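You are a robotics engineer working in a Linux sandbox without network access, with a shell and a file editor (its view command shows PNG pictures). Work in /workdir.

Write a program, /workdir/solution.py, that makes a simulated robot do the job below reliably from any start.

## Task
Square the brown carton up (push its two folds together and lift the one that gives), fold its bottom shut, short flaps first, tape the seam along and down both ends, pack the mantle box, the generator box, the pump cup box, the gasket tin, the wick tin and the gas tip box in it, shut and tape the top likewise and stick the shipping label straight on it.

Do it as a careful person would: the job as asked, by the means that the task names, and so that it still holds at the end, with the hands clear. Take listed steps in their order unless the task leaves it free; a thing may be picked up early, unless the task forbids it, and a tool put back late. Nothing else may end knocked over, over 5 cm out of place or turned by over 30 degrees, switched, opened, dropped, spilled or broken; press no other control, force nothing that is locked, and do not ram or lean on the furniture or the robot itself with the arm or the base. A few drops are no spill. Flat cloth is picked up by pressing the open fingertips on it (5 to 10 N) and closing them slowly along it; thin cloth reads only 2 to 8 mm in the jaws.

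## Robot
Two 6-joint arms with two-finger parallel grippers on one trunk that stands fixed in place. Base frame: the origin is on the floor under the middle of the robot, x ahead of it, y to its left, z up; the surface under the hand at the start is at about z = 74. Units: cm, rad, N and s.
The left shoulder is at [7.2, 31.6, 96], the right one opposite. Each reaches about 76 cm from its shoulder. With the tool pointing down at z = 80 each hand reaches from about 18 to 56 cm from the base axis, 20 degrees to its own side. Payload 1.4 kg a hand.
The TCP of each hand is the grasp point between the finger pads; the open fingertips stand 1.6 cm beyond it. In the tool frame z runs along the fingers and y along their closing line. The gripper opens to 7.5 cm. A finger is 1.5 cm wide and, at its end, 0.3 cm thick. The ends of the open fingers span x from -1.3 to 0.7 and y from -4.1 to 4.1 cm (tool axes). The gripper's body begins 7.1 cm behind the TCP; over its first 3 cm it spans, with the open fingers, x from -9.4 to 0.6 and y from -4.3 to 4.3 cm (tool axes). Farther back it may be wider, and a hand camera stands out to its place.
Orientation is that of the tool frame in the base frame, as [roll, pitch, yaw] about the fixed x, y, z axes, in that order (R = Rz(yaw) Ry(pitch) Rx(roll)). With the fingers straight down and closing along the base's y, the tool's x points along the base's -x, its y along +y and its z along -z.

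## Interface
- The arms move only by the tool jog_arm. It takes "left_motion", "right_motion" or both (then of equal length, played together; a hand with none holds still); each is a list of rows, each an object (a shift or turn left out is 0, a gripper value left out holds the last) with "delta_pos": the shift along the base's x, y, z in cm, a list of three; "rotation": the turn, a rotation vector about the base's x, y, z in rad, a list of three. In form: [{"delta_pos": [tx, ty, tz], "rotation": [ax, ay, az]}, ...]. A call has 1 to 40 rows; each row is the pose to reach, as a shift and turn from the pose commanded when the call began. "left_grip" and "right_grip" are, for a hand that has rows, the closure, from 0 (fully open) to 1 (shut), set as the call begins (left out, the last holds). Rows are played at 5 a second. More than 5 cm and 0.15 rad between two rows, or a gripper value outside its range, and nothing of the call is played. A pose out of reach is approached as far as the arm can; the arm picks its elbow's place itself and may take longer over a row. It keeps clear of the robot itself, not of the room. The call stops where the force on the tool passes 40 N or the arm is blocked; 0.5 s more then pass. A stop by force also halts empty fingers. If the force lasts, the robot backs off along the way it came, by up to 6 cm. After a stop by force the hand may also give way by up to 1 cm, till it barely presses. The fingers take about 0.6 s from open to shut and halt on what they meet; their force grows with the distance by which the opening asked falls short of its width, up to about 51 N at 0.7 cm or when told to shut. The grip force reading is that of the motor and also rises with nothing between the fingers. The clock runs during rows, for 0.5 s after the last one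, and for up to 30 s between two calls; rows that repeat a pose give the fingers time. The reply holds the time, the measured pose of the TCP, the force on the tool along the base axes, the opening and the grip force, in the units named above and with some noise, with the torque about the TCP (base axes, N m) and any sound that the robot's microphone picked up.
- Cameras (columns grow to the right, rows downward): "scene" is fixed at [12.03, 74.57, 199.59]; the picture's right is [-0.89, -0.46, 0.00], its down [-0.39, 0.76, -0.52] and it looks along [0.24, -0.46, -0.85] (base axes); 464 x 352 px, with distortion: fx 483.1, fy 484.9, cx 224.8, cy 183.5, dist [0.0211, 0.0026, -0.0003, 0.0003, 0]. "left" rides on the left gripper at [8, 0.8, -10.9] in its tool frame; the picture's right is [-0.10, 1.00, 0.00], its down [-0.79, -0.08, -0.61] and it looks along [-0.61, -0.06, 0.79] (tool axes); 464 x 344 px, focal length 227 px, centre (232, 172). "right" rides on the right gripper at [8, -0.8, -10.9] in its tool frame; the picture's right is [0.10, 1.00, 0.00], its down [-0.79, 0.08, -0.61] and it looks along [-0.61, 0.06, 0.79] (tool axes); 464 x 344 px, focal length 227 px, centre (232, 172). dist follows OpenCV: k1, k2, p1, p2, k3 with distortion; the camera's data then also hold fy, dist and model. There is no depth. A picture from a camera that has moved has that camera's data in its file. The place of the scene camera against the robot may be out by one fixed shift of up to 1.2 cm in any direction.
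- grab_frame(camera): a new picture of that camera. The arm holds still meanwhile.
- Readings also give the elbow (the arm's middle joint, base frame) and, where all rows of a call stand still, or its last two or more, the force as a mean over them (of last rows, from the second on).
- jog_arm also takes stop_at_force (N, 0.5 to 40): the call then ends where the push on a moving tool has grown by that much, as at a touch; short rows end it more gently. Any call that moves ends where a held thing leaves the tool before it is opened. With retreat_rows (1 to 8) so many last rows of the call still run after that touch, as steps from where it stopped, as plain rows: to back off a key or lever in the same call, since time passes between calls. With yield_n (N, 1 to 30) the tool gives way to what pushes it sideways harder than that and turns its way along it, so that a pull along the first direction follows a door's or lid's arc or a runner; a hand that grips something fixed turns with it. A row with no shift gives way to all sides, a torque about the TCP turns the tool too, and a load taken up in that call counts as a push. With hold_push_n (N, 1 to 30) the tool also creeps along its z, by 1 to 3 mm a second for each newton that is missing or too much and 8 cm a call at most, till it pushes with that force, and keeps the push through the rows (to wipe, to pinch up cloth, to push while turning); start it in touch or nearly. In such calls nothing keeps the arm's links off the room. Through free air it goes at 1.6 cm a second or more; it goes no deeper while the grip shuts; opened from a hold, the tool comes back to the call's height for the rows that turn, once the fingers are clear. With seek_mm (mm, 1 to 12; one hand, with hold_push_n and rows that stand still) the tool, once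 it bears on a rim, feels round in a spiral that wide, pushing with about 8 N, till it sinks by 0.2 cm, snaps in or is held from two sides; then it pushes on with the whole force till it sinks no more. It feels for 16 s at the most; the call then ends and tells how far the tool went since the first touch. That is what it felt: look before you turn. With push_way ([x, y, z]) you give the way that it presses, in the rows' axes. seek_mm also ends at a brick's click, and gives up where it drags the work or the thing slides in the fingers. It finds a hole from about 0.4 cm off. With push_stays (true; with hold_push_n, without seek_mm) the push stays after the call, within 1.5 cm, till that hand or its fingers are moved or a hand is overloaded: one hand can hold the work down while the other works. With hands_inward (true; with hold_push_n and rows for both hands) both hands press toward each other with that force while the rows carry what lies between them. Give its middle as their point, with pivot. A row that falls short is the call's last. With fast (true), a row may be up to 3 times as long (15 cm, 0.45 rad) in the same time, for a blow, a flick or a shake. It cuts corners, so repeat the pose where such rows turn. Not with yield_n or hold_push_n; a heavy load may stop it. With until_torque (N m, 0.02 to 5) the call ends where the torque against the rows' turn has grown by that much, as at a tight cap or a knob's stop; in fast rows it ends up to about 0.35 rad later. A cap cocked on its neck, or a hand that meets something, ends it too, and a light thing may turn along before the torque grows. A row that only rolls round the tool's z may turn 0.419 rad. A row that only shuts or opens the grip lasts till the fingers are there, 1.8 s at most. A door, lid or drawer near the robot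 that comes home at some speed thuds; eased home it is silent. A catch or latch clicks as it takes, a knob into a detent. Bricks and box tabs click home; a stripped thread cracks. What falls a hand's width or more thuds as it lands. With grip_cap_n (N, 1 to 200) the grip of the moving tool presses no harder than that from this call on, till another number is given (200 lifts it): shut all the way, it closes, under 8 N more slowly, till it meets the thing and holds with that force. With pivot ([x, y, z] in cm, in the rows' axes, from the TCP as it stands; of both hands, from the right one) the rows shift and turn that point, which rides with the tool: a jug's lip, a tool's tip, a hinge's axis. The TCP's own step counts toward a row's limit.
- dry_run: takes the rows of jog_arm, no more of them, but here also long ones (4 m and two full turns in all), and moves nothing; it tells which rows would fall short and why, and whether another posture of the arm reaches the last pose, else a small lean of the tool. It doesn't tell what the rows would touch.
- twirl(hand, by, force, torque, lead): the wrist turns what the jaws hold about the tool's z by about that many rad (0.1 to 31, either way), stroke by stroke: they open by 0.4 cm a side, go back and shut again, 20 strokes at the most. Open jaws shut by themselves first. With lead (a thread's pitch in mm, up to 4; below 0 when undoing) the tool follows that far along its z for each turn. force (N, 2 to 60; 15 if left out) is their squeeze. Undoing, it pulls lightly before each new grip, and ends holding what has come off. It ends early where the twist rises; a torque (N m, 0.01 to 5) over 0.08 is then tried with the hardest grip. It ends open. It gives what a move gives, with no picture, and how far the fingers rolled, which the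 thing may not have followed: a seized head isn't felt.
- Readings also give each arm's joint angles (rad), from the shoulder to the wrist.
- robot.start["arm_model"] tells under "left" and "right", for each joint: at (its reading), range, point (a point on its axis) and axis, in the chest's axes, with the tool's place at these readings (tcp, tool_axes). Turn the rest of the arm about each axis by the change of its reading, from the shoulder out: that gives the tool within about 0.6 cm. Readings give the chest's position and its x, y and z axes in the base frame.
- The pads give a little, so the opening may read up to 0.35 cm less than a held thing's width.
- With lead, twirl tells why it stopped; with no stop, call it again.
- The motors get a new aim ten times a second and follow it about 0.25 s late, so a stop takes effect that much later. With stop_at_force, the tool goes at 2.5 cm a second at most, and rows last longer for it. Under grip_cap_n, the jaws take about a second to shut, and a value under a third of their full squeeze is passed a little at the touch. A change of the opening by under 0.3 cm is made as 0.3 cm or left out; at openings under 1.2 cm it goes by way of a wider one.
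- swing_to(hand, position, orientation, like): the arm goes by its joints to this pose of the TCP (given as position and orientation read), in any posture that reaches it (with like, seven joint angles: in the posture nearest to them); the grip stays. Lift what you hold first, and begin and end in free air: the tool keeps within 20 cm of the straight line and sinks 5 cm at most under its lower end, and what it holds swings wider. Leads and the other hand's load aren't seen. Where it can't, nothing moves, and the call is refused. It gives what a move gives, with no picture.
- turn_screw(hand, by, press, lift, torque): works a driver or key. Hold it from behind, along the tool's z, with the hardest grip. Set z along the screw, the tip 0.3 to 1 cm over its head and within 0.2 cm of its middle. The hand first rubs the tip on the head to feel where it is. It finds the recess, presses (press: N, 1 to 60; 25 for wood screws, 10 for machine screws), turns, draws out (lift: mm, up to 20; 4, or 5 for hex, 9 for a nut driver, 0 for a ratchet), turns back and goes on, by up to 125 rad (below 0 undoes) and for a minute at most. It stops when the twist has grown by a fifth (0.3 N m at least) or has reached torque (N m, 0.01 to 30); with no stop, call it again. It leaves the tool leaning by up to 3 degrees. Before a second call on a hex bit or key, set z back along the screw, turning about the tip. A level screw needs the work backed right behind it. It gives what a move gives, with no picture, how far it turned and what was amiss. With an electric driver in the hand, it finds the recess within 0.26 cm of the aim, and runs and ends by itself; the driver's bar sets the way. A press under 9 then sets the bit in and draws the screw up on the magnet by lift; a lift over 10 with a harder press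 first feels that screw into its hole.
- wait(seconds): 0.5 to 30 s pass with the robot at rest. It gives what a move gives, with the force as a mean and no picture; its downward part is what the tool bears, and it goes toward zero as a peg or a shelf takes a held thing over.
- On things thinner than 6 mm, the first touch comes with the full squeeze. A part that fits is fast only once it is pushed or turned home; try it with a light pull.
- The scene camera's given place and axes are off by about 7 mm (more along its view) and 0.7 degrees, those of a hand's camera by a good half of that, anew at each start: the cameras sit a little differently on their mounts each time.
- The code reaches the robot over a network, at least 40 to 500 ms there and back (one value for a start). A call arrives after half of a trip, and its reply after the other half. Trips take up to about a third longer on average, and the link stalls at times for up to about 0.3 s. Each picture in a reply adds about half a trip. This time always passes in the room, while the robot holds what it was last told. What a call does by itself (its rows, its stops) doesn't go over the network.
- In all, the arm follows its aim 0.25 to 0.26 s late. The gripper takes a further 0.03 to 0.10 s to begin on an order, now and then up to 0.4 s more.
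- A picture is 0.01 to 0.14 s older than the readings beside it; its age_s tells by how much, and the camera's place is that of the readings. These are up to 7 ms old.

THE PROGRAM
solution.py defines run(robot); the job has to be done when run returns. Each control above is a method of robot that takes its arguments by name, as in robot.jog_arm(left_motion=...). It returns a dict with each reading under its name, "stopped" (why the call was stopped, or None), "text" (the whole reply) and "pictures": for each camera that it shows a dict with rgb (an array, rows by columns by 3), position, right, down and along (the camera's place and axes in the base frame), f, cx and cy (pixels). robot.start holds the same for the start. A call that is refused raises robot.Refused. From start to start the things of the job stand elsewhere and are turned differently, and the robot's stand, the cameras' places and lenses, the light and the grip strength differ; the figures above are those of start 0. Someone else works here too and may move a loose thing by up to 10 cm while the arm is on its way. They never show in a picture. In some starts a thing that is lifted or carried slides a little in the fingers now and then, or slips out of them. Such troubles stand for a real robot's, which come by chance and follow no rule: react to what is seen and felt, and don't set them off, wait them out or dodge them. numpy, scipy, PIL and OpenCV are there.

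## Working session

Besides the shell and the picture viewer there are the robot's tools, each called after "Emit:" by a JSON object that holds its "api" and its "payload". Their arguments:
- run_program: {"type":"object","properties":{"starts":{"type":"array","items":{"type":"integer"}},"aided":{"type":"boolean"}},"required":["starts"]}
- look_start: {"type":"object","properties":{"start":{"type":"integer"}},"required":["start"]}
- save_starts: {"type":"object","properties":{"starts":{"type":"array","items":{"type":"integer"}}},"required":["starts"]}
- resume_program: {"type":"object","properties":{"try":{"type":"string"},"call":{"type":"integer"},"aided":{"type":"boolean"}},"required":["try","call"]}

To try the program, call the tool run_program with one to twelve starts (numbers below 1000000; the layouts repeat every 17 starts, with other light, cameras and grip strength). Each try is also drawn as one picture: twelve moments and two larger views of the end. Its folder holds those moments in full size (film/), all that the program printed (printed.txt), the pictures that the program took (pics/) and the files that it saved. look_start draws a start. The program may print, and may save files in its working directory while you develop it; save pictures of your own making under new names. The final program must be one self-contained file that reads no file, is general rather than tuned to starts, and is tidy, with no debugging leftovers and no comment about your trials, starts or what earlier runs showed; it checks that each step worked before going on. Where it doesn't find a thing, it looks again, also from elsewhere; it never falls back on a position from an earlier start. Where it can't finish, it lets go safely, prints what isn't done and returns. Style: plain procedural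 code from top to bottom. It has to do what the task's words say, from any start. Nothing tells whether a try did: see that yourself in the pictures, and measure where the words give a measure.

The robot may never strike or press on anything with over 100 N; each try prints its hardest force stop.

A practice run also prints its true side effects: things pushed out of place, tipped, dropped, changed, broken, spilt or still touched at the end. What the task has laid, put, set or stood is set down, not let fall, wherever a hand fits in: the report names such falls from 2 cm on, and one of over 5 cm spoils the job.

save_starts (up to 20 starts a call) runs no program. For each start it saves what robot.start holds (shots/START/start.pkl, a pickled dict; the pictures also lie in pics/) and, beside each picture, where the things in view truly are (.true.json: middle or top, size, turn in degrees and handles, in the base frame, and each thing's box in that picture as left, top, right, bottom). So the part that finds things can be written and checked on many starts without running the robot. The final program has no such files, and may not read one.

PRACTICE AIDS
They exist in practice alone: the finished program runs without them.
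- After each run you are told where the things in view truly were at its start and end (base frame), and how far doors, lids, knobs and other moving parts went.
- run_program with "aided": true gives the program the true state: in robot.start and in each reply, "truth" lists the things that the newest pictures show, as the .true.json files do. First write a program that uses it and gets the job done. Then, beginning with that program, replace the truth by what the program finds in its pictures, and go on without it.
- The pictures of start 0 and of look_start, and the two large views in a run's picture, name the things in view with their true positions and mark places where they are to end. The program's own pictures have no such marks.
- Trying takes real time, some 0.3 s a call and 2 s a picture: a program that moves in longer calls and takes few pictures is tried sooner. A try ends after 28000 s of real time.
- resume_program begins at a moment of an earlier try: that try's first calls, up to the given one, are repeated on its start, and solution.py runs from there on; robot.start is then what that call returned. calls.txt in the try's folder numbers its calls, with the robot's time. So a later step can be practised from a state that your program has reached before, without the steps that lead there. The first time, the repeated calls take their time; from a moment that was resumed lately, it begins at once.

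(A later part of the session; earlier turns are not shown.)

```bash
cd /workdir; cat p/p8_tape.py p/pa_label.py p/pz_run.py
```

```text
# ---------------------------------------------------------------- taping

GUN_GRIP = vec(-19.3, 3.08, -0.4), tool(tilted(X, 15), -X)           # the hand on the handle, from the roller, in the gun's axes
GUN_SAG = 0.8                     # by so much the upright gun hangs lower than it was gripped
HANDLE_WIDTH = 2.15

# Places of the roller: along the seam, above the top, the handle's tilt, and the force forward and down.
FAR_WALL = [(14, -4.6, 6, 0, 0), (12.7, -4.6, 6, 0, 0), (12.7, -4.6, 5, -6, 0)]
FIRST_TAB = [(12.7, -3.3, 7.5, -6, 0), (12.7, -1.3, 14, -6, 0)]
FAR_EDGE = [(12.7, -0.5, 15, -3, 0), (11.8, 1.2, 15, -1.5, 0), (9, 1.4, 15, 0, 0), (9, 1.1, 15, 0, 9)]
SEAM = [(3, 1.1, 28, -1, 9), (-2.5, 1.1, 44, -1, 9)]
NEAR_EDGE = [(-11, 1.1, 47, -1, 7), (-11.3, 1.1, 49, 0, 0), (-13.3, 0, 50, 0, 0), (-13.9, -2.6, 50, 0, 0), (-12.55, -2.9, 50, 0, 0)]


def last_tab():
    """Down the near wall; raising the handle there brings the blade onto the tape."""
    low = -5.8 if known['rim'] == UPRIGHT else -7
    return [(-12.55, -2.9, 50, 6, 0), (-12.55, low, 50, 6, 0), (-12.55, low, 28, 6, 0), (-12.55, low, 28, 0, 0), (-16.5, low, 22, 0, 0)]


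def top_frame(place=None):
    return frame(known['carton'] if place is None else place, known['rim'] + CARD)


def lying(place, up=0):
    """The hand's waypoint on the gun as that lies on its side."""
    axes = turn(Z, place[2])
    return frame(place, GUN_MIDDLE + up)[0] + axes @ (GUN_GRIP[0] + GUN_SAG * X), axes @ GUN_GRIP[1]


def rolling(along, up, tilt, push=0, press=0, aside=0, place=None):
    """The hand's waypoint with the gun's roller over the seam. The gun may turn a little where the arm needs that."""
    middle, ahead, left = top_frame(known['seam'] if place is None else place)
    roller, nose = middle + along * ahead + aside * left + up * Z, tilted(ahead, tilt)
    options = []
    for angle in sorted(np.linspace(-6.5, np.interp(along, (0, 11), (10, 1)), 16), key=abs):
        axes = turn(Z, angle + 0.6 * aside) @ np.array([nose, cross(nose, left), -left]).T
        waypoint = roller + axes @ GUN_GRIP[0], axes @ GUN_GRIP[1], push * ahead - press * Z
        options.append((margin('right', *waypoint), waypoint))
        if options[-1][0] > 0.06:
            break
    return max(options, key=lambda option: option[0])[1]


def taping_room(place):
    """The right arm's least margin in taping the carton at a place."""
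    return min(margin('right', *rolling(*spot, place=place)) for spot in (FAR_WALL[0], NEAR_EDGE[3], *last_tab()[1::3]))


def taping_place():
    """The middle of the few places where the right arm can draw the gun over the whole seam."""
    key = 'taping place', known['rim']
    if key not in known:
        y = free_place(rectangle(25, 17), vec(42, -6, 11), 1)[1]
        places = np.array([[(x, y, angle) for angle in range(2, 21, 2)] for x in max(38, known['table edge'] + 4) + np.arange(9)])
        rooms = np.minimum(np.apply_along_axis(taping_room, 2, places), 0.06)
        worst = cv2.erode(rooms, np.ones((3, 3))) + cv2.blur(np.maximum(rooms, -0.05), (3, 5))
        known[key] = places[1:-1, 1:-1].reshape(-1, 3)[worst[1:-1, 1:-1].argmax()]
    return known[key]


def straddle(up, force=0, back=0, aside=0):
    """The left hand's fingertips on either side of the seam."""
    middle, ahead, left = top_frame()
    way = unit(ahead - 0.25 * left)
    return tipped(middle - (0.5 + back) * ahead + aside * left + up * Z, tool(tilted(way, 38 + 1.5 * up), -way), -force * Z)


def dab(along, aside, up, force=0):
    """The left hand's fingertips on the shut carton."""
    middle, ahead, left = top_frame()
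    return leaning('left', middle + along * ahead + aside * left + up * Z, tool(tilted(direction(-80), 35), -Z), -force * Z)


def see_gun():
    views = []
    for offset in (vec(-16, -6, 26), vec(-22, -14, 32), vec(-8, -14, 30)):
        middle, nose, _ = frame(known['gun'], GUN_MIDDLE)
        views += watch(middle - 16 * nose, ['right'], offset)
        place, score = find_gun(views, within(known['gun'], 14 + 6 * (len(views) - 1)))
        if score > 0.4:
            known['gun'] = place
            return
    raise Trouble('the tape gun is not to be seen')


def holds_gun():
    if abs(width('right') - HANDLE_WIDTH) > 0.4:
        load['right'] = (0, ZERO, ZERO)
    return load['right'][0] > 0


def take_gun():
    for _ in range(5):
        see_gun()
        p, R = lying(known['gun'])
        above = p - 3 * X + 9 * Z, turn(Y, -15) @ R
        swing({'right': [above], 'left': [parked('left')]}, hold=3)
        place, score = fit(placed(GUN), known['gun'], [0.5, 0.5, 1.5], [look('right')], 'red')
        if score < 0.3 or np.abs(place - known['gun']).max() > 2:
            continue
        known.setdefault('gun home', known['gun'])
        go('right', (p - 3 * R[:, 2] + Z, R), jaws=6, step=1.5, grip_cap_n=200)
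        go('right', (p, R), step=0.6, hold=2)
        settle('right', 0.25)
        grip('right', 0, hold=5)
        offset, axes = GUN_GRIP
        load['right'] = (5, (vec(-14, 4, 0) - offset) @ axes, -offset @ axes)
        if holds_gun() and go('right', (p + 3 * Z, R), (p + 11 * Z, R), step=0.8, hold=2) and holds_gun():
            return
        load['right'] = (0, ZERO, ZERO)
        grip('right', OPEN)
        go('right', above)
    raise Trouble('the tape gun cannot be picked up')


def above_gun(place):
    p, R = lying(place, 19)
    return p - 4 * X, turn(Y, -12) @ R


def put_gun():
    home = known['gun home']
    go('right', *by_joints('right', aim['right'], above_gun(home), lying(home, 8)), step=2.5, hold=2)
    settle('right')
    go('right', lying(home, 0.3), step=0.6)
    load['right'] = (0, ZERO, ZERO)
    go('right', lying(home), hold=8)
    grip('right', 5.3)
    p, R = lying(home)
    go('right', (p - 3 * R[:, 2] + Z, R), (p - 6 * R[:, 2] + 12 * Z, R))
    known['gun'] = home


def release_flaps():
    go('left', straddle(1.3, 3), straddle(5.5), straddle(10), jaws=OPEN, step=0.8)


def hold_flaps():
    """Press both long flaps flat with the left hand, a fingertip on each."""
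    for _ in range(4):
        swing({'left': [straddle(10)]}, jaws={'left': OPEN})
        go('left', straddle(5.5))
        go('left', straddle(3, 1), straddle(1.3, 6), step=0.5)
        go('left', straddle(1.3, 7), jaws=4.5, hold=3)
        if go('left', straddle(0, 13), hold=1) and (pose('left')[0] - aim['left'][0])[2] < 1:
            known['carton'][4:] = 90
            return
        release_flaps()
        see_carton(hands=['left'])
    raise Trouble('the long flaps do not lie flat')


def roll(places):
    """Lead the roller through the places; gives what was heard on the way."""
    heard.clear()
    if not go('right', *[rolling(*place) for place in places], step=0.5, angle=0.05, hold=2) and not holds_gun():
        raise Trouble('the tape gun slipped from the fingers')
    return set(heard)


def start_tape():
    """Roll up the far wall. Tells whether the tape was heard to run, which it does only close to the seam's line."""
    sounds = roll(FAR_WALL)
    (p, R), (middle, ahead, _) = pose('right'), top_frame(known['seam'])
    known['seam'][:2] += np.clip((p + R @ load['right'][2] - middle) @ ahead - 13, -1.2, 1.2) * ahead[:2]
    return 'rip' in sounds | roll(FIRST_TAB)


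def lay_tape(aside):
    """Tells whether the tape took hold and was heard to be cut at its end, and only there."""
    hold_flaps()
    left = top_frame()[2]
    known['carton'][:2] -= (0.7 if known['rim'] == BOTTOM_UP else 0.1) * left[:2]          # pressing the flaps shoves the empty carton
    known['seam'] = known['carton'][:3] + (aside - 0.35) * left
    route = [rolling(16, 6.5, 55, aside=-19), rolling(15, 2.5, 28, aside=-10), rolling(15, -1.5, 16)]
    go('right', *by_joints('right', aim['right'], above_gun(known['gun']), *route), step=2, hold=2)
    if not start_tape():
        roll([(12.7, -1.3, 14)])
        go('right', *by_joints('right', aim['right'], *route[::-1]), step=2)
        release_flaps()
        swing({'left': [parked('left')]})
        return False
    sounds = roll(FAR_EDGE)
    go('left', straddle(0), straddle(2.4, 0, 2, 1), straddle(3.4, 0, 2, 12), dab(3, 17, 6), step=1.5)
    sounds |= roll(SEAM)
    go('left', dab(7.5, 2, 3), dab(7.5, 0.5, 1.5), jaws=0, step=2)
    go('left', dab(7.5, 0.5, 0), dab(7.5, 0.5, 0, 11), step=0.5)
    sounds |= roll(NEAR_EDGE)
    cut = any('snap' in roll(last_tab()[first:]) for first in (0, 1))
    go('left', dab(7.5, 0.5, 0), dab(7.5, 4, 4), dab(3, 22, 8), step=2)
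    if not cut:
        raise Trouble('the tape is not cut')
    go('right', *by_joints('right', aim['right'], rolling(-15, 2.5, 30), rolling(-8, 5.5, 40), rolling(10, 7.5, 60, aside=-8)), step=2.5)
    return 'snap' not in sounds


def tape_contrasts():
    """By how much the seam is warmer in colour than the card beside it, at spots on the top and on the near wall."""
    views = see_carton((1.5, 1, 4, 0.5, 0.1, 0.1, 2, 2))
    middle, ahead, left = top_frame()
    near_edge = middle - (HALF_LENGTH + CARD) * ahead
    views += watch(near_edge - 3 * Z, ['left'], vec(-15, 12, 17))
    spots = np.array([middle + along * ahead for along in (9, 4.5, 0, -4.5, -9)] + [near_edge - 2 * Z])
    contrasts = []
    for view in views:
        pixels = project(view['camera'], spots[:, None] + np.outer((-1, 0, 1, -6, -5, -4.2, 4.2, 5, 6), left))
        warmth = sample(tones(view) @ np.float32([1, 0, -1]), pixels)
        contrasts.append((warmth[:, :3].mean(1) - np.median(warmth[:, 3:], axis=1)) * sample(view['free'], pixels).min(1))
    return np.max(contrasts, axis=0)


def tape_seam():
    """A gun that has turned in the fingers misses the seam, so each new try begins with a new grip."""
    for aside in (0, -0.3, -1.2, 0, 1.2):
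        for _ in range(3):
            if taping_room(known['carton']) < 0:
                slide_to(taping_place())
        take_gun()
        whole = lay_tape(aside)
        put_gun()
        if whole and tape_contrasts().min() > 0.12:
            return
        known['carton'][4 + LEFT:] = 65
        see_carton((1, 1, 3, 1, 1, 1, 18, 18))
    raise Trouble('the tape does not hold')




# ---------------------------------------------------------------- the label

LABEL_ASIDE = 3.4                 # the label lies on the left flap, from the seam to the edge


def on_label(middle, ahead, pitch, length=0, angle=0, back=0, up=0):
    """The right hand pinching the near end of a label, of which a length is lifted by an angle."""
    p = middle + (-4 - back + length * (1 - cos(angle))) * ahead + (up + length * sin(angle)) * Z
    return tipped(p, tool(tilted(ahead, 90 - pitch), cross(Z, ahead)))


def see_label():
    views = []
    for offset in (vec(-14, -5, 22), vec(-10, -12, 26), vec(-18, -9, 26)):
        views += watch(frame(known['label'], FEEDER_TOP)[0], ['right'], offset)
        place, score = find_label(views, within(known['label'], 13))
        if score > 0.4:
            known['label'] = place
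            return
    raise Trouble('the label is not to be seen')


def take_label():
    """Peel the label off upward; pulling it back would drag the feeder along."""
    for _ in range(4):
        see_label()
        middle, ahead, _ = frame(known['label'], FEEDER_TOP)
        swing({'right': [on_label(middle, ahead, 45, back=6, up=10)], 'left': [parked('left')]}, jaws={'right': 3.4}, hold=3, grip_cap_n=200)
        place, score = find_label([look('right')], within(known['label'], 13))
        if score < 0.3 or np.linalg.norm(place[:2] - known['label'][:2]) > 1.2:
            continue
        if not swing({'right': [on_label(middle, ahead, 30, back=4.5, up=0.6)]}, hold=2):
            continue
        settle('right')
        go('right', on_label(middle, ahead, 26), step=0.6, hold=2)
        grip('right', 0, hold=5)
        go('right', *[on_label(middle, ahead, angle + 8, length, angle) for length, angle in ((2, 25), (3, 35), (4.5, 45), (6.5, 50), (11, 50))],
           step=0.4, hold=2)
        go('right', on_label(middle, ahead, 35, up=15), step=1, hold=2)
        if find_label([look('right')], within(known['label'], 13))[1] < 0.3:
            return
    raise Trouble('the label does not come off its feeder')


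def stick_label():
    """Roll the label down from its far end, hold it with the left hand, draw the fingers out and press it on all over."""
    middle, ahead, left = top_frame()
    middle = middle + LABEL_ASIDE * left
    go('right', *by_joints('right', aim['right'], on_label(middle, ahead, 30, 9.7, 36, up=7)), on_label(middle, ahead, 25, 9.7, 36, up=1.5), step=2, hold=2)
    settle('right')
    go('right', *[on_label(middle, ahead, 22, *lift) for lift in ((9.7, 34), (7, 28), (4.5, 22), (2.5, 15))], step=0.5, hold=2)
    swing({'left': [dab(6, 12, 8), dab(5, LABEL_ASIDE, 2)]}, jaws={'left': 0})
    go('left', dab(5, LABEL_ASIDE, 0), dab(5, LABEL_ASIDE, 0, 5), step=0.5, hold=2)
    go('right', on_label(middle, ahead, 22, up=1), jaws=1.5, hold=3)
    go('right', on_label(middle, ahead, 22, back=5, up=1), step=0.5)
    go('right', on_label(middle - 12 * left, ahead, 40, back=6, up=12))
    for along in (3, 1, -1, -3, -4.8):
        go('left', dab(along + 2, LABEL_ASIDE, 1), dab(along, LABEL_ASIDE, 1), dab(along, LABEL_ASIDE, 0), dab(along, LABEL_ASIDE, 0, 5), step=0.6, hold=1)
    go('left', dab(-4.8, LABEL_ASIDE, 0), dab(-3, 8, 10), step=1.5)


def check_label():
    views = see_carton()
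    middle, _, left = top_frame()
    middle = middle + LABEL_ASIDE * left
    place, score = fit(placed(prism(LABEL, middle[2], middle[2])), np.r_[middle[:2], known['carton'][2]], [1.2, 1.2, 6], views, 'white')
    if score < 0.3 or abs(place[2] - known['carton'][2]) > 8:
        raise Trouble('the label does not lie straight on the carton')


# ---------------------------------------------------------------- the job

JOB = [('finding the things', [survey]),
       ('squaring the carton', [lay_out, hook_flap, square_up, stand_up, true_up]),
       ('folding the bottom shut', [fold_flaps]),
       ('taping the bottom', [tape_seam]),
       ('turning the carton over', [turn_over]),
       ('packing', [pack]),
       ('folding the top shut', [fold_flaps]),
       ('taping the top', [tape_seam]),
       ('sticking the label on', [take_label, stick_label, check_label])]


def let_go(hand):
    """Set down what the hand still holds, and take it clear."""
    p, R, _ = aim[hand]
    if hand == 'right' and holds_gun():
        go(hand, (p + 6 * Z, lean(hand, p + 6 * Z, R)))
        put_gun()
    elif width(hand) > 0.12 and link['reply'][hand + '_gripper_force'] > 5:
        low = level(p) + min(p[2], BOARD + 2.5) * Z
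        go(hand, (low, lean(hand, low, R)), step=0.5, stop_at_force=6)
    p, R, _ = aim[hand]
    high = level(p) + max(p[2], 102) * Z
    grip(hand, min(OPEN, width(hand) + 2))
    go(hand, (high, lean(hand, high, R)))
    swing({hand: [parked(hand)]}, jaws={hand: OPEN})


def run(robot):
    link.update(robot=robot, reply=robot.start)
    for hand in SIDE:
        restart(hand)
    for done, (_, steps) in enumerate(JOB):
        try:
            for step in steps:
                step()
        except (Trouble, robot.Refused) as trouble:
            print('Stopped: %s. Not done: %s.' % (trouble, ', '.join(name for name, _ in JOB[done:])))
            break
    else:
        print('The carton is packed, taped and labelled.')
    for hand in SIDE:
        try:
            let_go(hand)
        except (Trouble, robot.Refused) as trouble:
            print('The %s hand could not be taken clear: %s.' % (hand, trouble))
```

```bash
cd /workdir; cat p/p9_pack.py; cat dev.py extra.py; cat lc.sh
```

```text
# ---------------------------------------------------------------- turning the carton over and packing it

# Per item: where the hand lets go in the carton (along, to the left, height, pitch) and how far beyond the item's middle it grips.
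# The ends stay low, because the short flaps swing down into the carton when they are creased.
SLOTS = {'mantle box': (-0.4, 2.4, 78.1, 0, 1.7), 'generator box': (-0.4, -3, 78.1, 0, 2.4), 'pump cup box': (-0.5, -2.9, 80, 0, 0.5),
         'gasket tin': (5.3, 2.5, 78.1, 28, 0), 'wick tin': (-0.5, 2.6, 80.6, 0, 0), 'gas tip box': (5.3, -2.6, 78.1, 28, 0)}
HAND_CORNERS = np.array([[9, 0, -10.9], [-9.4, 4.3, -7.1], [-9.4, -4.3, -7.1], [0.6, 4.3, -7.1], [0.6, -4.3, -7.1], [-4.4, 0, -14]])


def packing_place():
    """Where the left hand can stand upright inside the carton."""
    y = free_place(rectangle(25, 17), vec(42, 4, 0), 2)[1]
    return free_place(rectangle(25, 17), vec(max(42 + 0.5 * (y - 4), known['table edge'] + 6.5), y, 0), 2)


def tip_over():
    """Clamp the long walls near their near end, lift that end and lead it on till the carton stands on its far end."""
    middle, ahead, _ = frame(known['carton'])
    start, y = middle - 6.5 * ahead, free_place(rectangle(20, 17), vec(47, 0, 0))[1]

    def clamp(x, z, spin, part, gap=0, force=0):
        def waypoint(hand):
            out = direction((1 - part) * known['carton'][2] + 90 * SIDE[hand])
            toe = 0.24 + (1 - part) * (-0.19 if hand == 'left' else 0.06)
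            R = tool(toe * X - SIDE[hand] * Y - 0.165 * Z, turn(Y, 70 + spin) @ X)
            return tipped(vec(x, start[1] + part * (y - start[1]), z) + (7.95 + gap) * out, R, -force * out)
        return waypoint

    swing({hand: [clamp(start[0] + 3, 97, 0, 0, 5)(hand)] for hand in SIDE}, jaws=dict.fromkeys(SIDE, 0), grip_cap_n=200)
    both(clamp(start[0], 88.8, 0, 0, 2), step=2)
    both(clamp(start[0], 88.8, 0, 0), clamp(start[0], 88.8, 0, 0, 0, 5), step=0.6, hold=2)
    way = ((start[0] + 1.5, 93, 20, 0.2), (38.5, 97.7, 55, 0.7), (43, 97, 80, 1), (48, 95.2, 88, 1), (52.8, 91.6, 90, 1))
    both(*[clamp(*place, 0, 5) for place in way], step=0.7, angle=0.05, hold=2)
    both(clamp(*way[-1]), clamp(*way[-1], 3), clamp(48, 99, 70, 1, 7), step=1)
    known['on end'] = vec(50.6, y, 0)


def see_on_end():
    """Whether the carton is seen to stand on its end."""
    corners, faces = open_carton(UPRIGHT)(np.zeros(8))
    model = placed(((corners - 79.2 * Z) @ turn(Y, -90).T + 85.3 * Z, faces + [[4, 5, 6, 7]]))
    views = []
    for offset in (vec(-22, 22, 22), vec(-24, 14, 28)):
        views += watch(frame(known['on end'], 88)[0] - 4 * X, SIDE, offset)
        place, score = best_fit(model, [known['on end'] + x * X for x in (-3, 0, 3)], [2, 1.5, 5], views, 'tan', 20)
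        if score > 0.16:
            known['on end'] = place
            return True
    return False


def take_top_flap():
    """Grip the left top flap of the carton that stands on its end. Tells whether that worked."""
    middle, ahead, left = frame(known['on end'], 85.4)
    p, R = middle - 10.4 * ahead + 7.7 * left, tool(tilted(ahead, 82), -Z)
    before, above = (p - 4.8 * ahead + 0.7 * Z, R), (p - 5.5 * ahead + 9 * Z + left, turn(left, 18) @ R)
    swing({'left': [above], 'right': [parked('right')]}, jaws={'left': 4.2})
    go('left', before, (p, R), step=1, hold=2)
    grip('left', 0, hold=5)
    if width('left') > 0.12:
        return True
    go('left', before, above, jaws=4.2, step=1)
    return False


def set_upright():
    """Let the carton swing under the hand that holds its top flap, and set it down."""
    def held(p, pitch):
        return p, tool(tilted(X, pitch), -X - Z)

    known['carton'], known['rim'] = np.r_[packing_place(), np.zeros(5)], UPRIGHT
    (p, R, _), end = aim['left'], frame(known['carton'], 89.7)[0] + 7.7 * Y
    go('left', (p + 3 * Z, R), held(vec(39, (p[1] + end[1]) / 2, 92), 55), held(vec(40.5, end[1] - 1, 94), 25),
       (end + 2.5 * Z, lean('left', *held(end + 2.5 * Z, 0), 0.04)), step=1, angle=0.05)
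    go('left', (end - 0.4 * Z, lean('left', *held(end, -3), 0.04)), step=0.5, hold=2)
    grip('left', 3)
    go('left', held(end + 7 * Z, 15))
    see_carton((2, 2, 5, 1, 4, 4, 4, 5))


def turn_over():
    for _ in range(3):
        tip_over()
        if see_on_end():
            break
        see_carton((3, 3, 8, 0.5, 0.1, 0.1, 0.1, 0.1))
    else:
        raise Trouble('the carton does not tip onto its end')
    if not any((attempt == 0 or see_on_end()) and take_top_flap() for attempt in range(3)):
        raise Trouble('the top flap cannot be gripped')
    set_upright()


def clear_of_carton(p, R):
    middle, ahead, left = frame(known['carton'])
    local = np.abs((p + HAND_CORNERS @ R.T - middle) @ np.array([ahead, left, Z]).T)
    return (local > (HALF_LENGTH + 2, HALF_WIDTH + 2.2, UPRIGHT + FLAP + 2)).any(1).all()


def grasp(name):
    """How to take an item: the pose, and the width that comes between the jaws."""
    _, length, breadth, _ = ORDER[name]
    wished, beyond = SLOTS[name][3:]
    turns = range(0, 360, 15 if 'tin' in name else 90 if length < 5.5 else 180)
    options = [(abs(pitch - wished) * (0.3 + length / 9) + 1.5 * abs(side) + 1.2 * abs(skew) + 9 * (quarter % 180 > 0) * (length > breadth),
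                quarter, pitch, side, skew)
               for quarter in turns for pitch in range(-12, 49, 4) for side in range(-18, 19, 6) for skew in (0, -8, 8)]
    for _, quarter, pitch, side, skew in sorted(options):
        along, across = direction(known[name][2] + quarter + skew), breadth if quarter % 180 == 0 else length
        R = turn(along, side) @ tool(tilted(along, pitch), -along)
        p = frame(known[name], BOARD + 1 + abs(sin(side)) * across / 3)[0] + beyond * along - 1.6 * R[2, 2] * Z + 0.3 * R[:, 0]
        if all(margin('left', q, R) > 0.07 and clear_of_carton(q, R) for q in (p, p - 4 * R[:, 2])):
            return p, R, across
    raise Trouble('the %s is out of reach' % name)


def over(p, R, height):
    """A reachable pose of the left hand that lies so far back from p."""
    p = p - height * unit(R[:, 2] - Z) - 0.3 * max(0, height - 4) * outward('left', p) * (np.linalg.norm(level(p - shoulder('left'))) > 42)
    return p, lean('left', p, R, 0.07)


def see_item(name):
    """Look for an item all over the left half of the table."""
    views = []
    for target in (known[name], known['order board'], packing_place() + 16 * Y):
        views += watch(frame(target, BOARD)[0], ['left'], vec(-12, -3, 30))
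        place, score = find_item(name, views, within(known[name], 14 + 16 * (len(views) - 1)) & ~inside(rectangle(25, 18), known['carton']))
        if score > least_score(name):
            known[name] = place
            return
    raise Trouble('the %s is not to be seen' % name)


def take_item(name):
    """Pick an item up; gives the pitch that the hand took it with."""
    for _ in range(5):
        p, R, across = grasp(name)
        swing({'left': [over(p, R, 17), over(p, R, 11)], 'right': [parked('right')] * 2}, jaws={'left': OPEN}, hold=3)
        place, score = fit_item(name, [look('left')], known[name])
        if score < least_score(name):
            see_item(name)
            continue
        moved, known[name] = np.linalg.norm(place[:2] - known[name][:2]), place
        if moved > 1.5:
            continue
        p, R, across = grasp(name)
        swing({'left': [over(p, R, 10), over(p, R, 4)]}, jaws={'left': min(OPEN, across + 2.6)}, grip_cap_n=200)
        go('left', (p, R), step=0.8, hold=2)
        grip('left', 0, hold=8, grip_cap_n=14)
        if abs(width('left') - across) < 0.7 and go('left', over(p, R, 4), over(p, R, 12), step=1.5):
            return math.degrees(math.asin(-R[2, 0]))
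        go('left', aim['left'], over(p, R, 11), jaws=OPEN, grip_cap_n=200, step=1)
    raise Trouble('the %s cannot be picked up' % name)


def stow(name, taken_pitch):
    """Lower the held item through the middle of the opening, where the hand fits, and let go of it in its slot.

    Tells whether it is in the carton. An item that hangs askew lands on its far edge and falls back, so it is let go farther on.
    """
    along, aside, height, pitch, _ = SLOTS[name]
    slant, entry = np.clip(taken_pitch - pitch, -10, 35), 0.2 + 0.163 * pitch
    along, height = along + 0.05 * slant, height + 0.02 * abs(slant) * (height > 79)

    def at(x, y, z):
        p = middle + x * ahead + y * left + z * Z
        options = [(p, tool(tilted(ahead, angle), -ahead)) for angle in range(pitch, 45)]
        return max(options, key=lambda option: min(margin('left', *option), 0.06))

    for _ in range(3):
        middle, ahead, left = frame(known['carton'])
        way = [at(entry, aside / 2, z) for z in (98, 94, 90, 87, 84)] + [at(entry, aside, 83.3), at((entry + along) / 2, aside, 81.5)]
        if go('left', *by_joints('left', aim['left'], at(-2, 17, 99)), way[0], step=2.2, angle=0.1):
            go('left', *way[1:], at(along, aside, height), step=0.8, angle=0.05, hold=2)
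        p = aim['left'][0]
        over_opening = abs((p - middle) @ ahead) < 8 and abs((p - middle) @ left) < 5
        let_go = width('left') < 1.5 or over_opening and p[2] < height + 3
        if let_go:
            grip('left', min(OPEN, width('left') + 1), grip_cap_n=200)
        if over_opening:
            go('left', *[waypoint for waypoint in way[:0:-1] if waypoint[0][2] > p[2]], way[0], step=1.3, angle=0.07)
        see_carton((1, 1, 3, 0.5, 3, 3, 3, 3), SIDE if let_go else ['right'])
        if let_go:
            return over_opening
    raise Trouble('the %s does not go into the carton' % name)


def pack():
    for name in ORDER:
        if not any(stow(name, take_item(name)) for _ in range(3)):
            raise Trouble('the %s keeps slipping from the fingers' % name)




# ================= development harness =================
import pickle, base64, traceback, time
np.set_printoptions(precision=2, suppress=True, linewidth=170)
DEV = {'n': 0, 'log': [], 'looks': [], 'truth': {}, 'fake': False, 'stage': ''}
STATE = ['joint_error', 'base_error', 'mount_error', 'white', 'command', 'aim', 'lag', 'bias', 'load', 'borne', 'known']
def fm(v, d=1): return '[' + ' '.join('%.*f' % (d, x) for x in np.ravel(v)) + ']'
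class Proxy:
    def __init__(s, robot): s.r = robot; s.start = robot.start; s.Refused = getattr(robot, 'Refused', Exception)
    def jog_arm(s, **a):
        r = s.r.jog_arm(**a); DEV['n'] += 1
        now = dict(command, **{h: (command[h][0] + a[h + '_motion'][-1]['delta_pos'], rotation(a[h + '_motion'][-1]['rotation']) @ command[h][1]) for h in SIDE if h + '_motion' in a})
        DEV['log'].append((DEV['n'], DEV['stage'], {k: v for k, v in r.items() if k not in ('pictures', 'arm_model', 'truth')}, now, dict(aim), [h for h in SIDE if h + '_motion' in a], dict(load), dict(borne)))
        x = ' | '.join(l[:150] for l in r['text'].split('\n') if l and not l.startswith(('clock', 'left_', 'right_', 'chest', 'stopped')) and 'joints allow' not in l and 'heard: rip' not in l and 'stops so far' not in l)
        if r['stopped'] or x: log('!', (r['stopped'] or '')[:110], x)
        return r
    def swing_to(s, **a):
        DEV['n'] += 1; log('! realign'); return s.r.swing_to(**a)
    def wait(s, **a):
        DEV['n'] += 1; return s.r.wait(**a)
    def grab_frame(s, camera):
        r = s.r.grab_frame(camera=camera); DEV['n'] += 1
        T = {o['name']: o for o in r.get('truth') or []}
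        if DEV.get('tn') != DEV['n'] - 1: DEV['truth'] = {}
        DEV['tn'] = DEV['n']; DEV['truth'].update(T)
        if not DEV['fake']:
            DEV['looks'].append(dict(n=DEV['n'], stage=DEV['stage'], hand=camera, png=cv2.imencode('.png', r['pictures'][camera]['rgb'])[1], cam={k: v for k, v in r['pictures'][camera].items() if k != 'rgb'}, truth=T,
                                     w=width(camera) if camera in SIDE else 0))
        return r
LOG = []
def log(*a): LOG.append('%d ' % DEV['n'] + ' '.join(map(str, a)))
STEPS = [f for _, fs in JOB for f in fs]
exec(EXTRA)
def run(robot):
    link.update(robot=Proxy(robot), reply=robot.start)
    for hand in SIDE: restart(hand)
    steps = [s if callable(s) else s[1] for s in STEPS]; names = []
    for f in steps: names.append(f.__name__ + ('2' if f.__name__ in names else ''))
    k = 0; states = {}; g = globals()
    if BLOB:
        st = pickle.loads(base64.b64decode(BLOB)); k = names.index(st['stage']) + 1; DEV['n'] = st['n']
        for a in STATE: g[a].update(st[a])
        if DEV['fake']: link['reply'] = dict(link['reply'], **st['reply'])
    def keep(key, name): states[key] = pickle.loads(pickle.dumps(dict({a: g[a] for a in STATE}, stage=name, n=DEV['n'], reply={k: v for k, v in link['reply'].items() if k not in ('pictures', 'arm_model', 'truth')})))
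    DEV['keep'] = lambda: keep(str(DEV['n']), names[names.index(DEV['stage']) - 1])
    try:
        for f, name in list(zip(steps, names))[k:]:
            DEV['stage'] = name; log('--', name); f(); keep(name, name)
            if name == STOP: break
        print('DONE', DEV['n'], link['reply']['clock']); log('DONE')
    except Exception as e:
        log('FAILED', repr(e)[:100]); print('FAILED', DEV['stage'], DEV['n'], repr(e)[:200], ' < '.join('%s:%d' % (f.name, f.lineno) for f in traceback.extract_tb(e.__traceback__)[:0:-1][:5]))
    if not DEV['fake'] and not STOP:
        DEV['stage'] = 'end'
        for hand in SIDE:
            try: let_go(hand)
            except Exception as e: print('let_go', repr(e))
    if not DEV['fake']:
        open('log.txt', 'w').write('\n'.join(LOG) + '\n'); pickle.dump(states, open('states.pkl', 'wb')); pickle.dump({k: DEV[k] for k in ('log', 'looks')}, open('dev.pkl', 'wb'))
def wrap(name, after, before=None):
    g = globals(); f = g[name]
    def w(*a, **k):
        if before: before(*a, **k)
        r = f(*a, **k); after(r, *a, **k); return r
    w.__name__ = name; g[name] = w
    for i, s in enumerate(STEPS):
        if s is f: STEPS[i] = w
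def true_carton(T=None):
    T = DEV['truth'] if T is None else T; up = known.get('rim', 92) < 88; end = 'top' if up else 'bottom'
    now = lambda n: T.get('brown carton ' + n, {}).get('now', np.nan)
    t = now('left wall'); t = 180 - now('back wall') if np.isnan(t) else t; sh = (t - 90) * (-1 if up else 1)
    fl = [now('%s %s flap' % (k, end)) for k in (('right', 'left') if up else ('left', 'right')) + ('front', 'back')]
    if 'brown carton' not in T: return np.r_[np.nan, np.nan, np.nan, sh, fl], np.nan
    o = T['brown carton']; yaw = wrapped(o['yaw'], 180); c = np.array(o['centre']) - 7.67 * direction(yaw + 90 + np.nan_to_num(sh))
    return np.r_[c[:2], yaw, sh, fl], c[2]
SC = [0]
for n in ('fit', 'best_fit'): wrap(n, lambda r, *a, **k: SC.__setitem__(0, r[1]))
def _flat(r):
    o = DEV['truth'].get('brown carton inside'); log('flat', fm(r), '%.2f' % SC[0], 'true', o and fm(np.r_[(o['top'] + turn(Z, o['yaw']) @ vec(7.5, 4.45, 0))[:2], o['yaw'] + 90]))
wrap('see_flat', _flat)
def _carton(r, *a, **k):
    if LOG[-1].startswith('%d carton' % DEV['n']): LOG.pop()
    r = known['carton']; DEV['keep'](); t, z = true_carton(); log('carton', fm(r[:2]), fm(r[2:], 0), '%.2f' % SC[0], 'true', fm(t[:2]), fm(t[2:], 0), 'z%.1f' % z)
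wrap('see_carton', _carton); wrap('see_flap', _carton)
def PEEK(tag=''):
    peek(tag)
def peek(tag=''):
    link['robot'].grab_frame(camera='scene'); t, z = true_carton(); log('peek', tag, fm(t[:2]), fm(t[2:], 0), 'z%.1f' % z, 'w%.2f' % width('right'))
for n in ('fold_far_flap', 'fold_flap', 'crease_flap', 'lead', 'slide_to'): wrap(n, lambda r, *a: None, lambda *a, n=n: log('>', n, a[0] if a else ''))
def true_gun(T=None):
    from scipy.optimize import least_squares
    o = (T or DEV['truth']).get('red tape gun')
    if not o: return None
    c = np.array(o['centre']); v = np.array(o['handles'][0]) - c
    if o['tilt'] < 8: G = turn(Z, o['yaw'])
    else:
        f0 = turn(-Y, -10.6) @ -unit(v); f0 = unit(f0 - (f0 @ direction(100)) * direction(100)); s0 = -direction(100); G0 = np.array([f0, cross(s0, f0), s0]).T
        def res(r):
            G = rotation(r) @ G0
            return np.r_[(G @ vec(-9.3, -1.78, 0) - v) / 0.04, (G[:, 0] @ direction(o['yaw'] + 90)) / (0.005 * np.linalg.norm(G[:2, 0]) + 1e-4), (G[2, 2] - cos(o['tilt'])) / 0.005]
        G = rotation(least_squares(res, ZERO).x) @ G0
    return c + 14.16 * G[:, 0] - 4.85 * G[:, 1], G[:, 0], G[:, 1]
def gunpeek(tag=''):
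    if DEV['fake']: return
    link['robot'].grab_frame(camera='scene'); link['robot'].grab_frame(camera='right'); g = true_gun(); t, z = true_carton(); p, R = pose('right'); o, a = GUN_GRIP; r = p + R @ (-o @ a)
    m, A, L = top_frame(); M = np.array([A, L, Z]); lam = lambda n: np.degrees(np.arcsin(n @ A))
    log('gun', tag, 'est', fm(M @ (r - m)), '%.0f' % lam(R @ a[0]), 'true', g and fm(M @ (g[0] - m)) + ' %.0f side %.0f skew %.0f/%.0f' % (lam(g[1]), np.degrees(np.arcsin(g[1] @ L)), wrapped(heading(cross(g[2], g[1])) - heading(L)), wrapped(heading(-R @ a[2]) - heading(L))), 'F', fm(M @ effort('right'), 0), fm(t[:2]), fm(t[2:], 0))
wrap('roll', lambda r, p: gunpeek(fm(p[-1][:3]) + ' '.join(r)) if p in (FAR_WALL, FAR_EDGE, SEAM) else log('heard', *heard))
def items(tag=''):
    T = DEV['truth']; t, z = true_carton()
    if np.isnan(t[0]): t = known['carton']
    m, A, L = frame(t); M = np.array([A, L, Z])
    log('items', tag, *['%s%s%.0f' % (n[:3], fm(M @ (T[n]['centre'] - m)), T[n]['tilt']) for n in ORDER if n in T and abs((T[n]['centre'] - m) @ L) < 9])
wrap('fit_item', lambda r, n, *a: DEV['stage'] == 'pack' and log('item', n[:4], fm(r[0]), '%.2f' % r[1], n in DEV['truth'] and fm(np.r_[DEV['truth'][n]['centre'], DEV['truth'][n]['yaw']])))
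wrap('take_item', lambda r, n: log('w%.2f p%.0f' % (width('left'), r)))
wrap('tape_contrasts', lambda r: log('tape', fm(100 * r, 0)))
wrap('find_label', lambda r, *a: log('label seen', fm(r[0]), '%.2f' % r[1]))
wrap('hold_flaps', lambda r: log('held %.2f' % (pose('left')[0] - aim['left'][0])[2]))
wrap('check_label', lambda r: log('label score %.2f' % SC[0]))
wrap('pack', lambda r: items())
wrap('see_on_end', lambda r: log('on end', fm(known['on end']), '%.2f' % SC[0], *[fm(o['centre']) + '%.0f/%.0f' % (o['yaw'], o['tilt']) for n, o in DEV['truth'].items() if n == 'brown carton']))
wrap('see_gun', lambda r: log('gun at', fm(known['gun']), '%.2f' % SC[0], true_gun() and fm(true_gun()[0])))

def labelpeek(tag=''):
    link['robot'].grab_frame(camera='scene'); link['robot'].grab_frame(camera='right'); o = DEV['truth'].get('shipping label'); t, z = true_carton(); m, A, L = frame(t)
    log('label', tag, o and (o['centre'], o['yaw'], o['tilt'], o['foot_top_z']), o and fm([(o['centre'] - m) @ A, (o['centre'] - m) @ L, wrapped(o['yaw'] + 90 - t[2], 180)]))
wrap('take_label', lambda r: labelpeek('up')); wrap('stick_label', lambda r: labelpeek('end'))
#!/bin/bash
# lc.sh RUN [from call or stage] [regex of lines to keep]: compact log; est shown only when it differs from the truth
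python3 - "$@" <<'P'
import sys,glob,re,numpy as np
a=sys.argv+['0','.'][len(sys.argv)-2:]
for d in sorted(glob.glob('runs/%s%s'%(a[1],'' if '_' in a[1] else '_start*')),key=lambda d:int(d.split('start')[1])):
    o=[]; on=a[2].isdigit()
    for l in open(d+'/log.txt'):
        n,l=l.strip().split(' ',1)
        on=on or l=='-- '+a[2]
        if not l.startswith('FAILED') and (not on or a[2].isdigit() and int(n)<int(a[2]) or not re.search(a[3],l)): continue
        if l.startswith('carton'):
            w=l.replace('[',' ').replace(']',' ').split(); e=np.array(w[1:9],float); t=np.array(w[11:19],float)
            bad=(np.abs(e-t)>(.8,.8,3,4,28,28,10,10)).any() or float(w[9])<.18
            l=l[7:] if bad else '(%.1f %.1f %.0f %.0f)'%tuple(t[:4])+' '.join('%.0f'%a for a in t[4:])
        elif l.startswith('flat'): l='flat'
        elif l.startswith('>'): l=l.replace('_flap','').replace("{'",'').replace("'",'').replace('}','').replace(' ','')
        elif l.startswith('--'): l=l[3:].upper()
        o.append(('\n  ' if l.startswith(('gun [','item')) else '')+(n+':' if l[0] in '([!' else '')+l[:130])
    s=' '.join(o); print('==',d.split('start')[1],s if len(s)<3500 else s[:1700]+' ... '+s[-1700:])
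P
```

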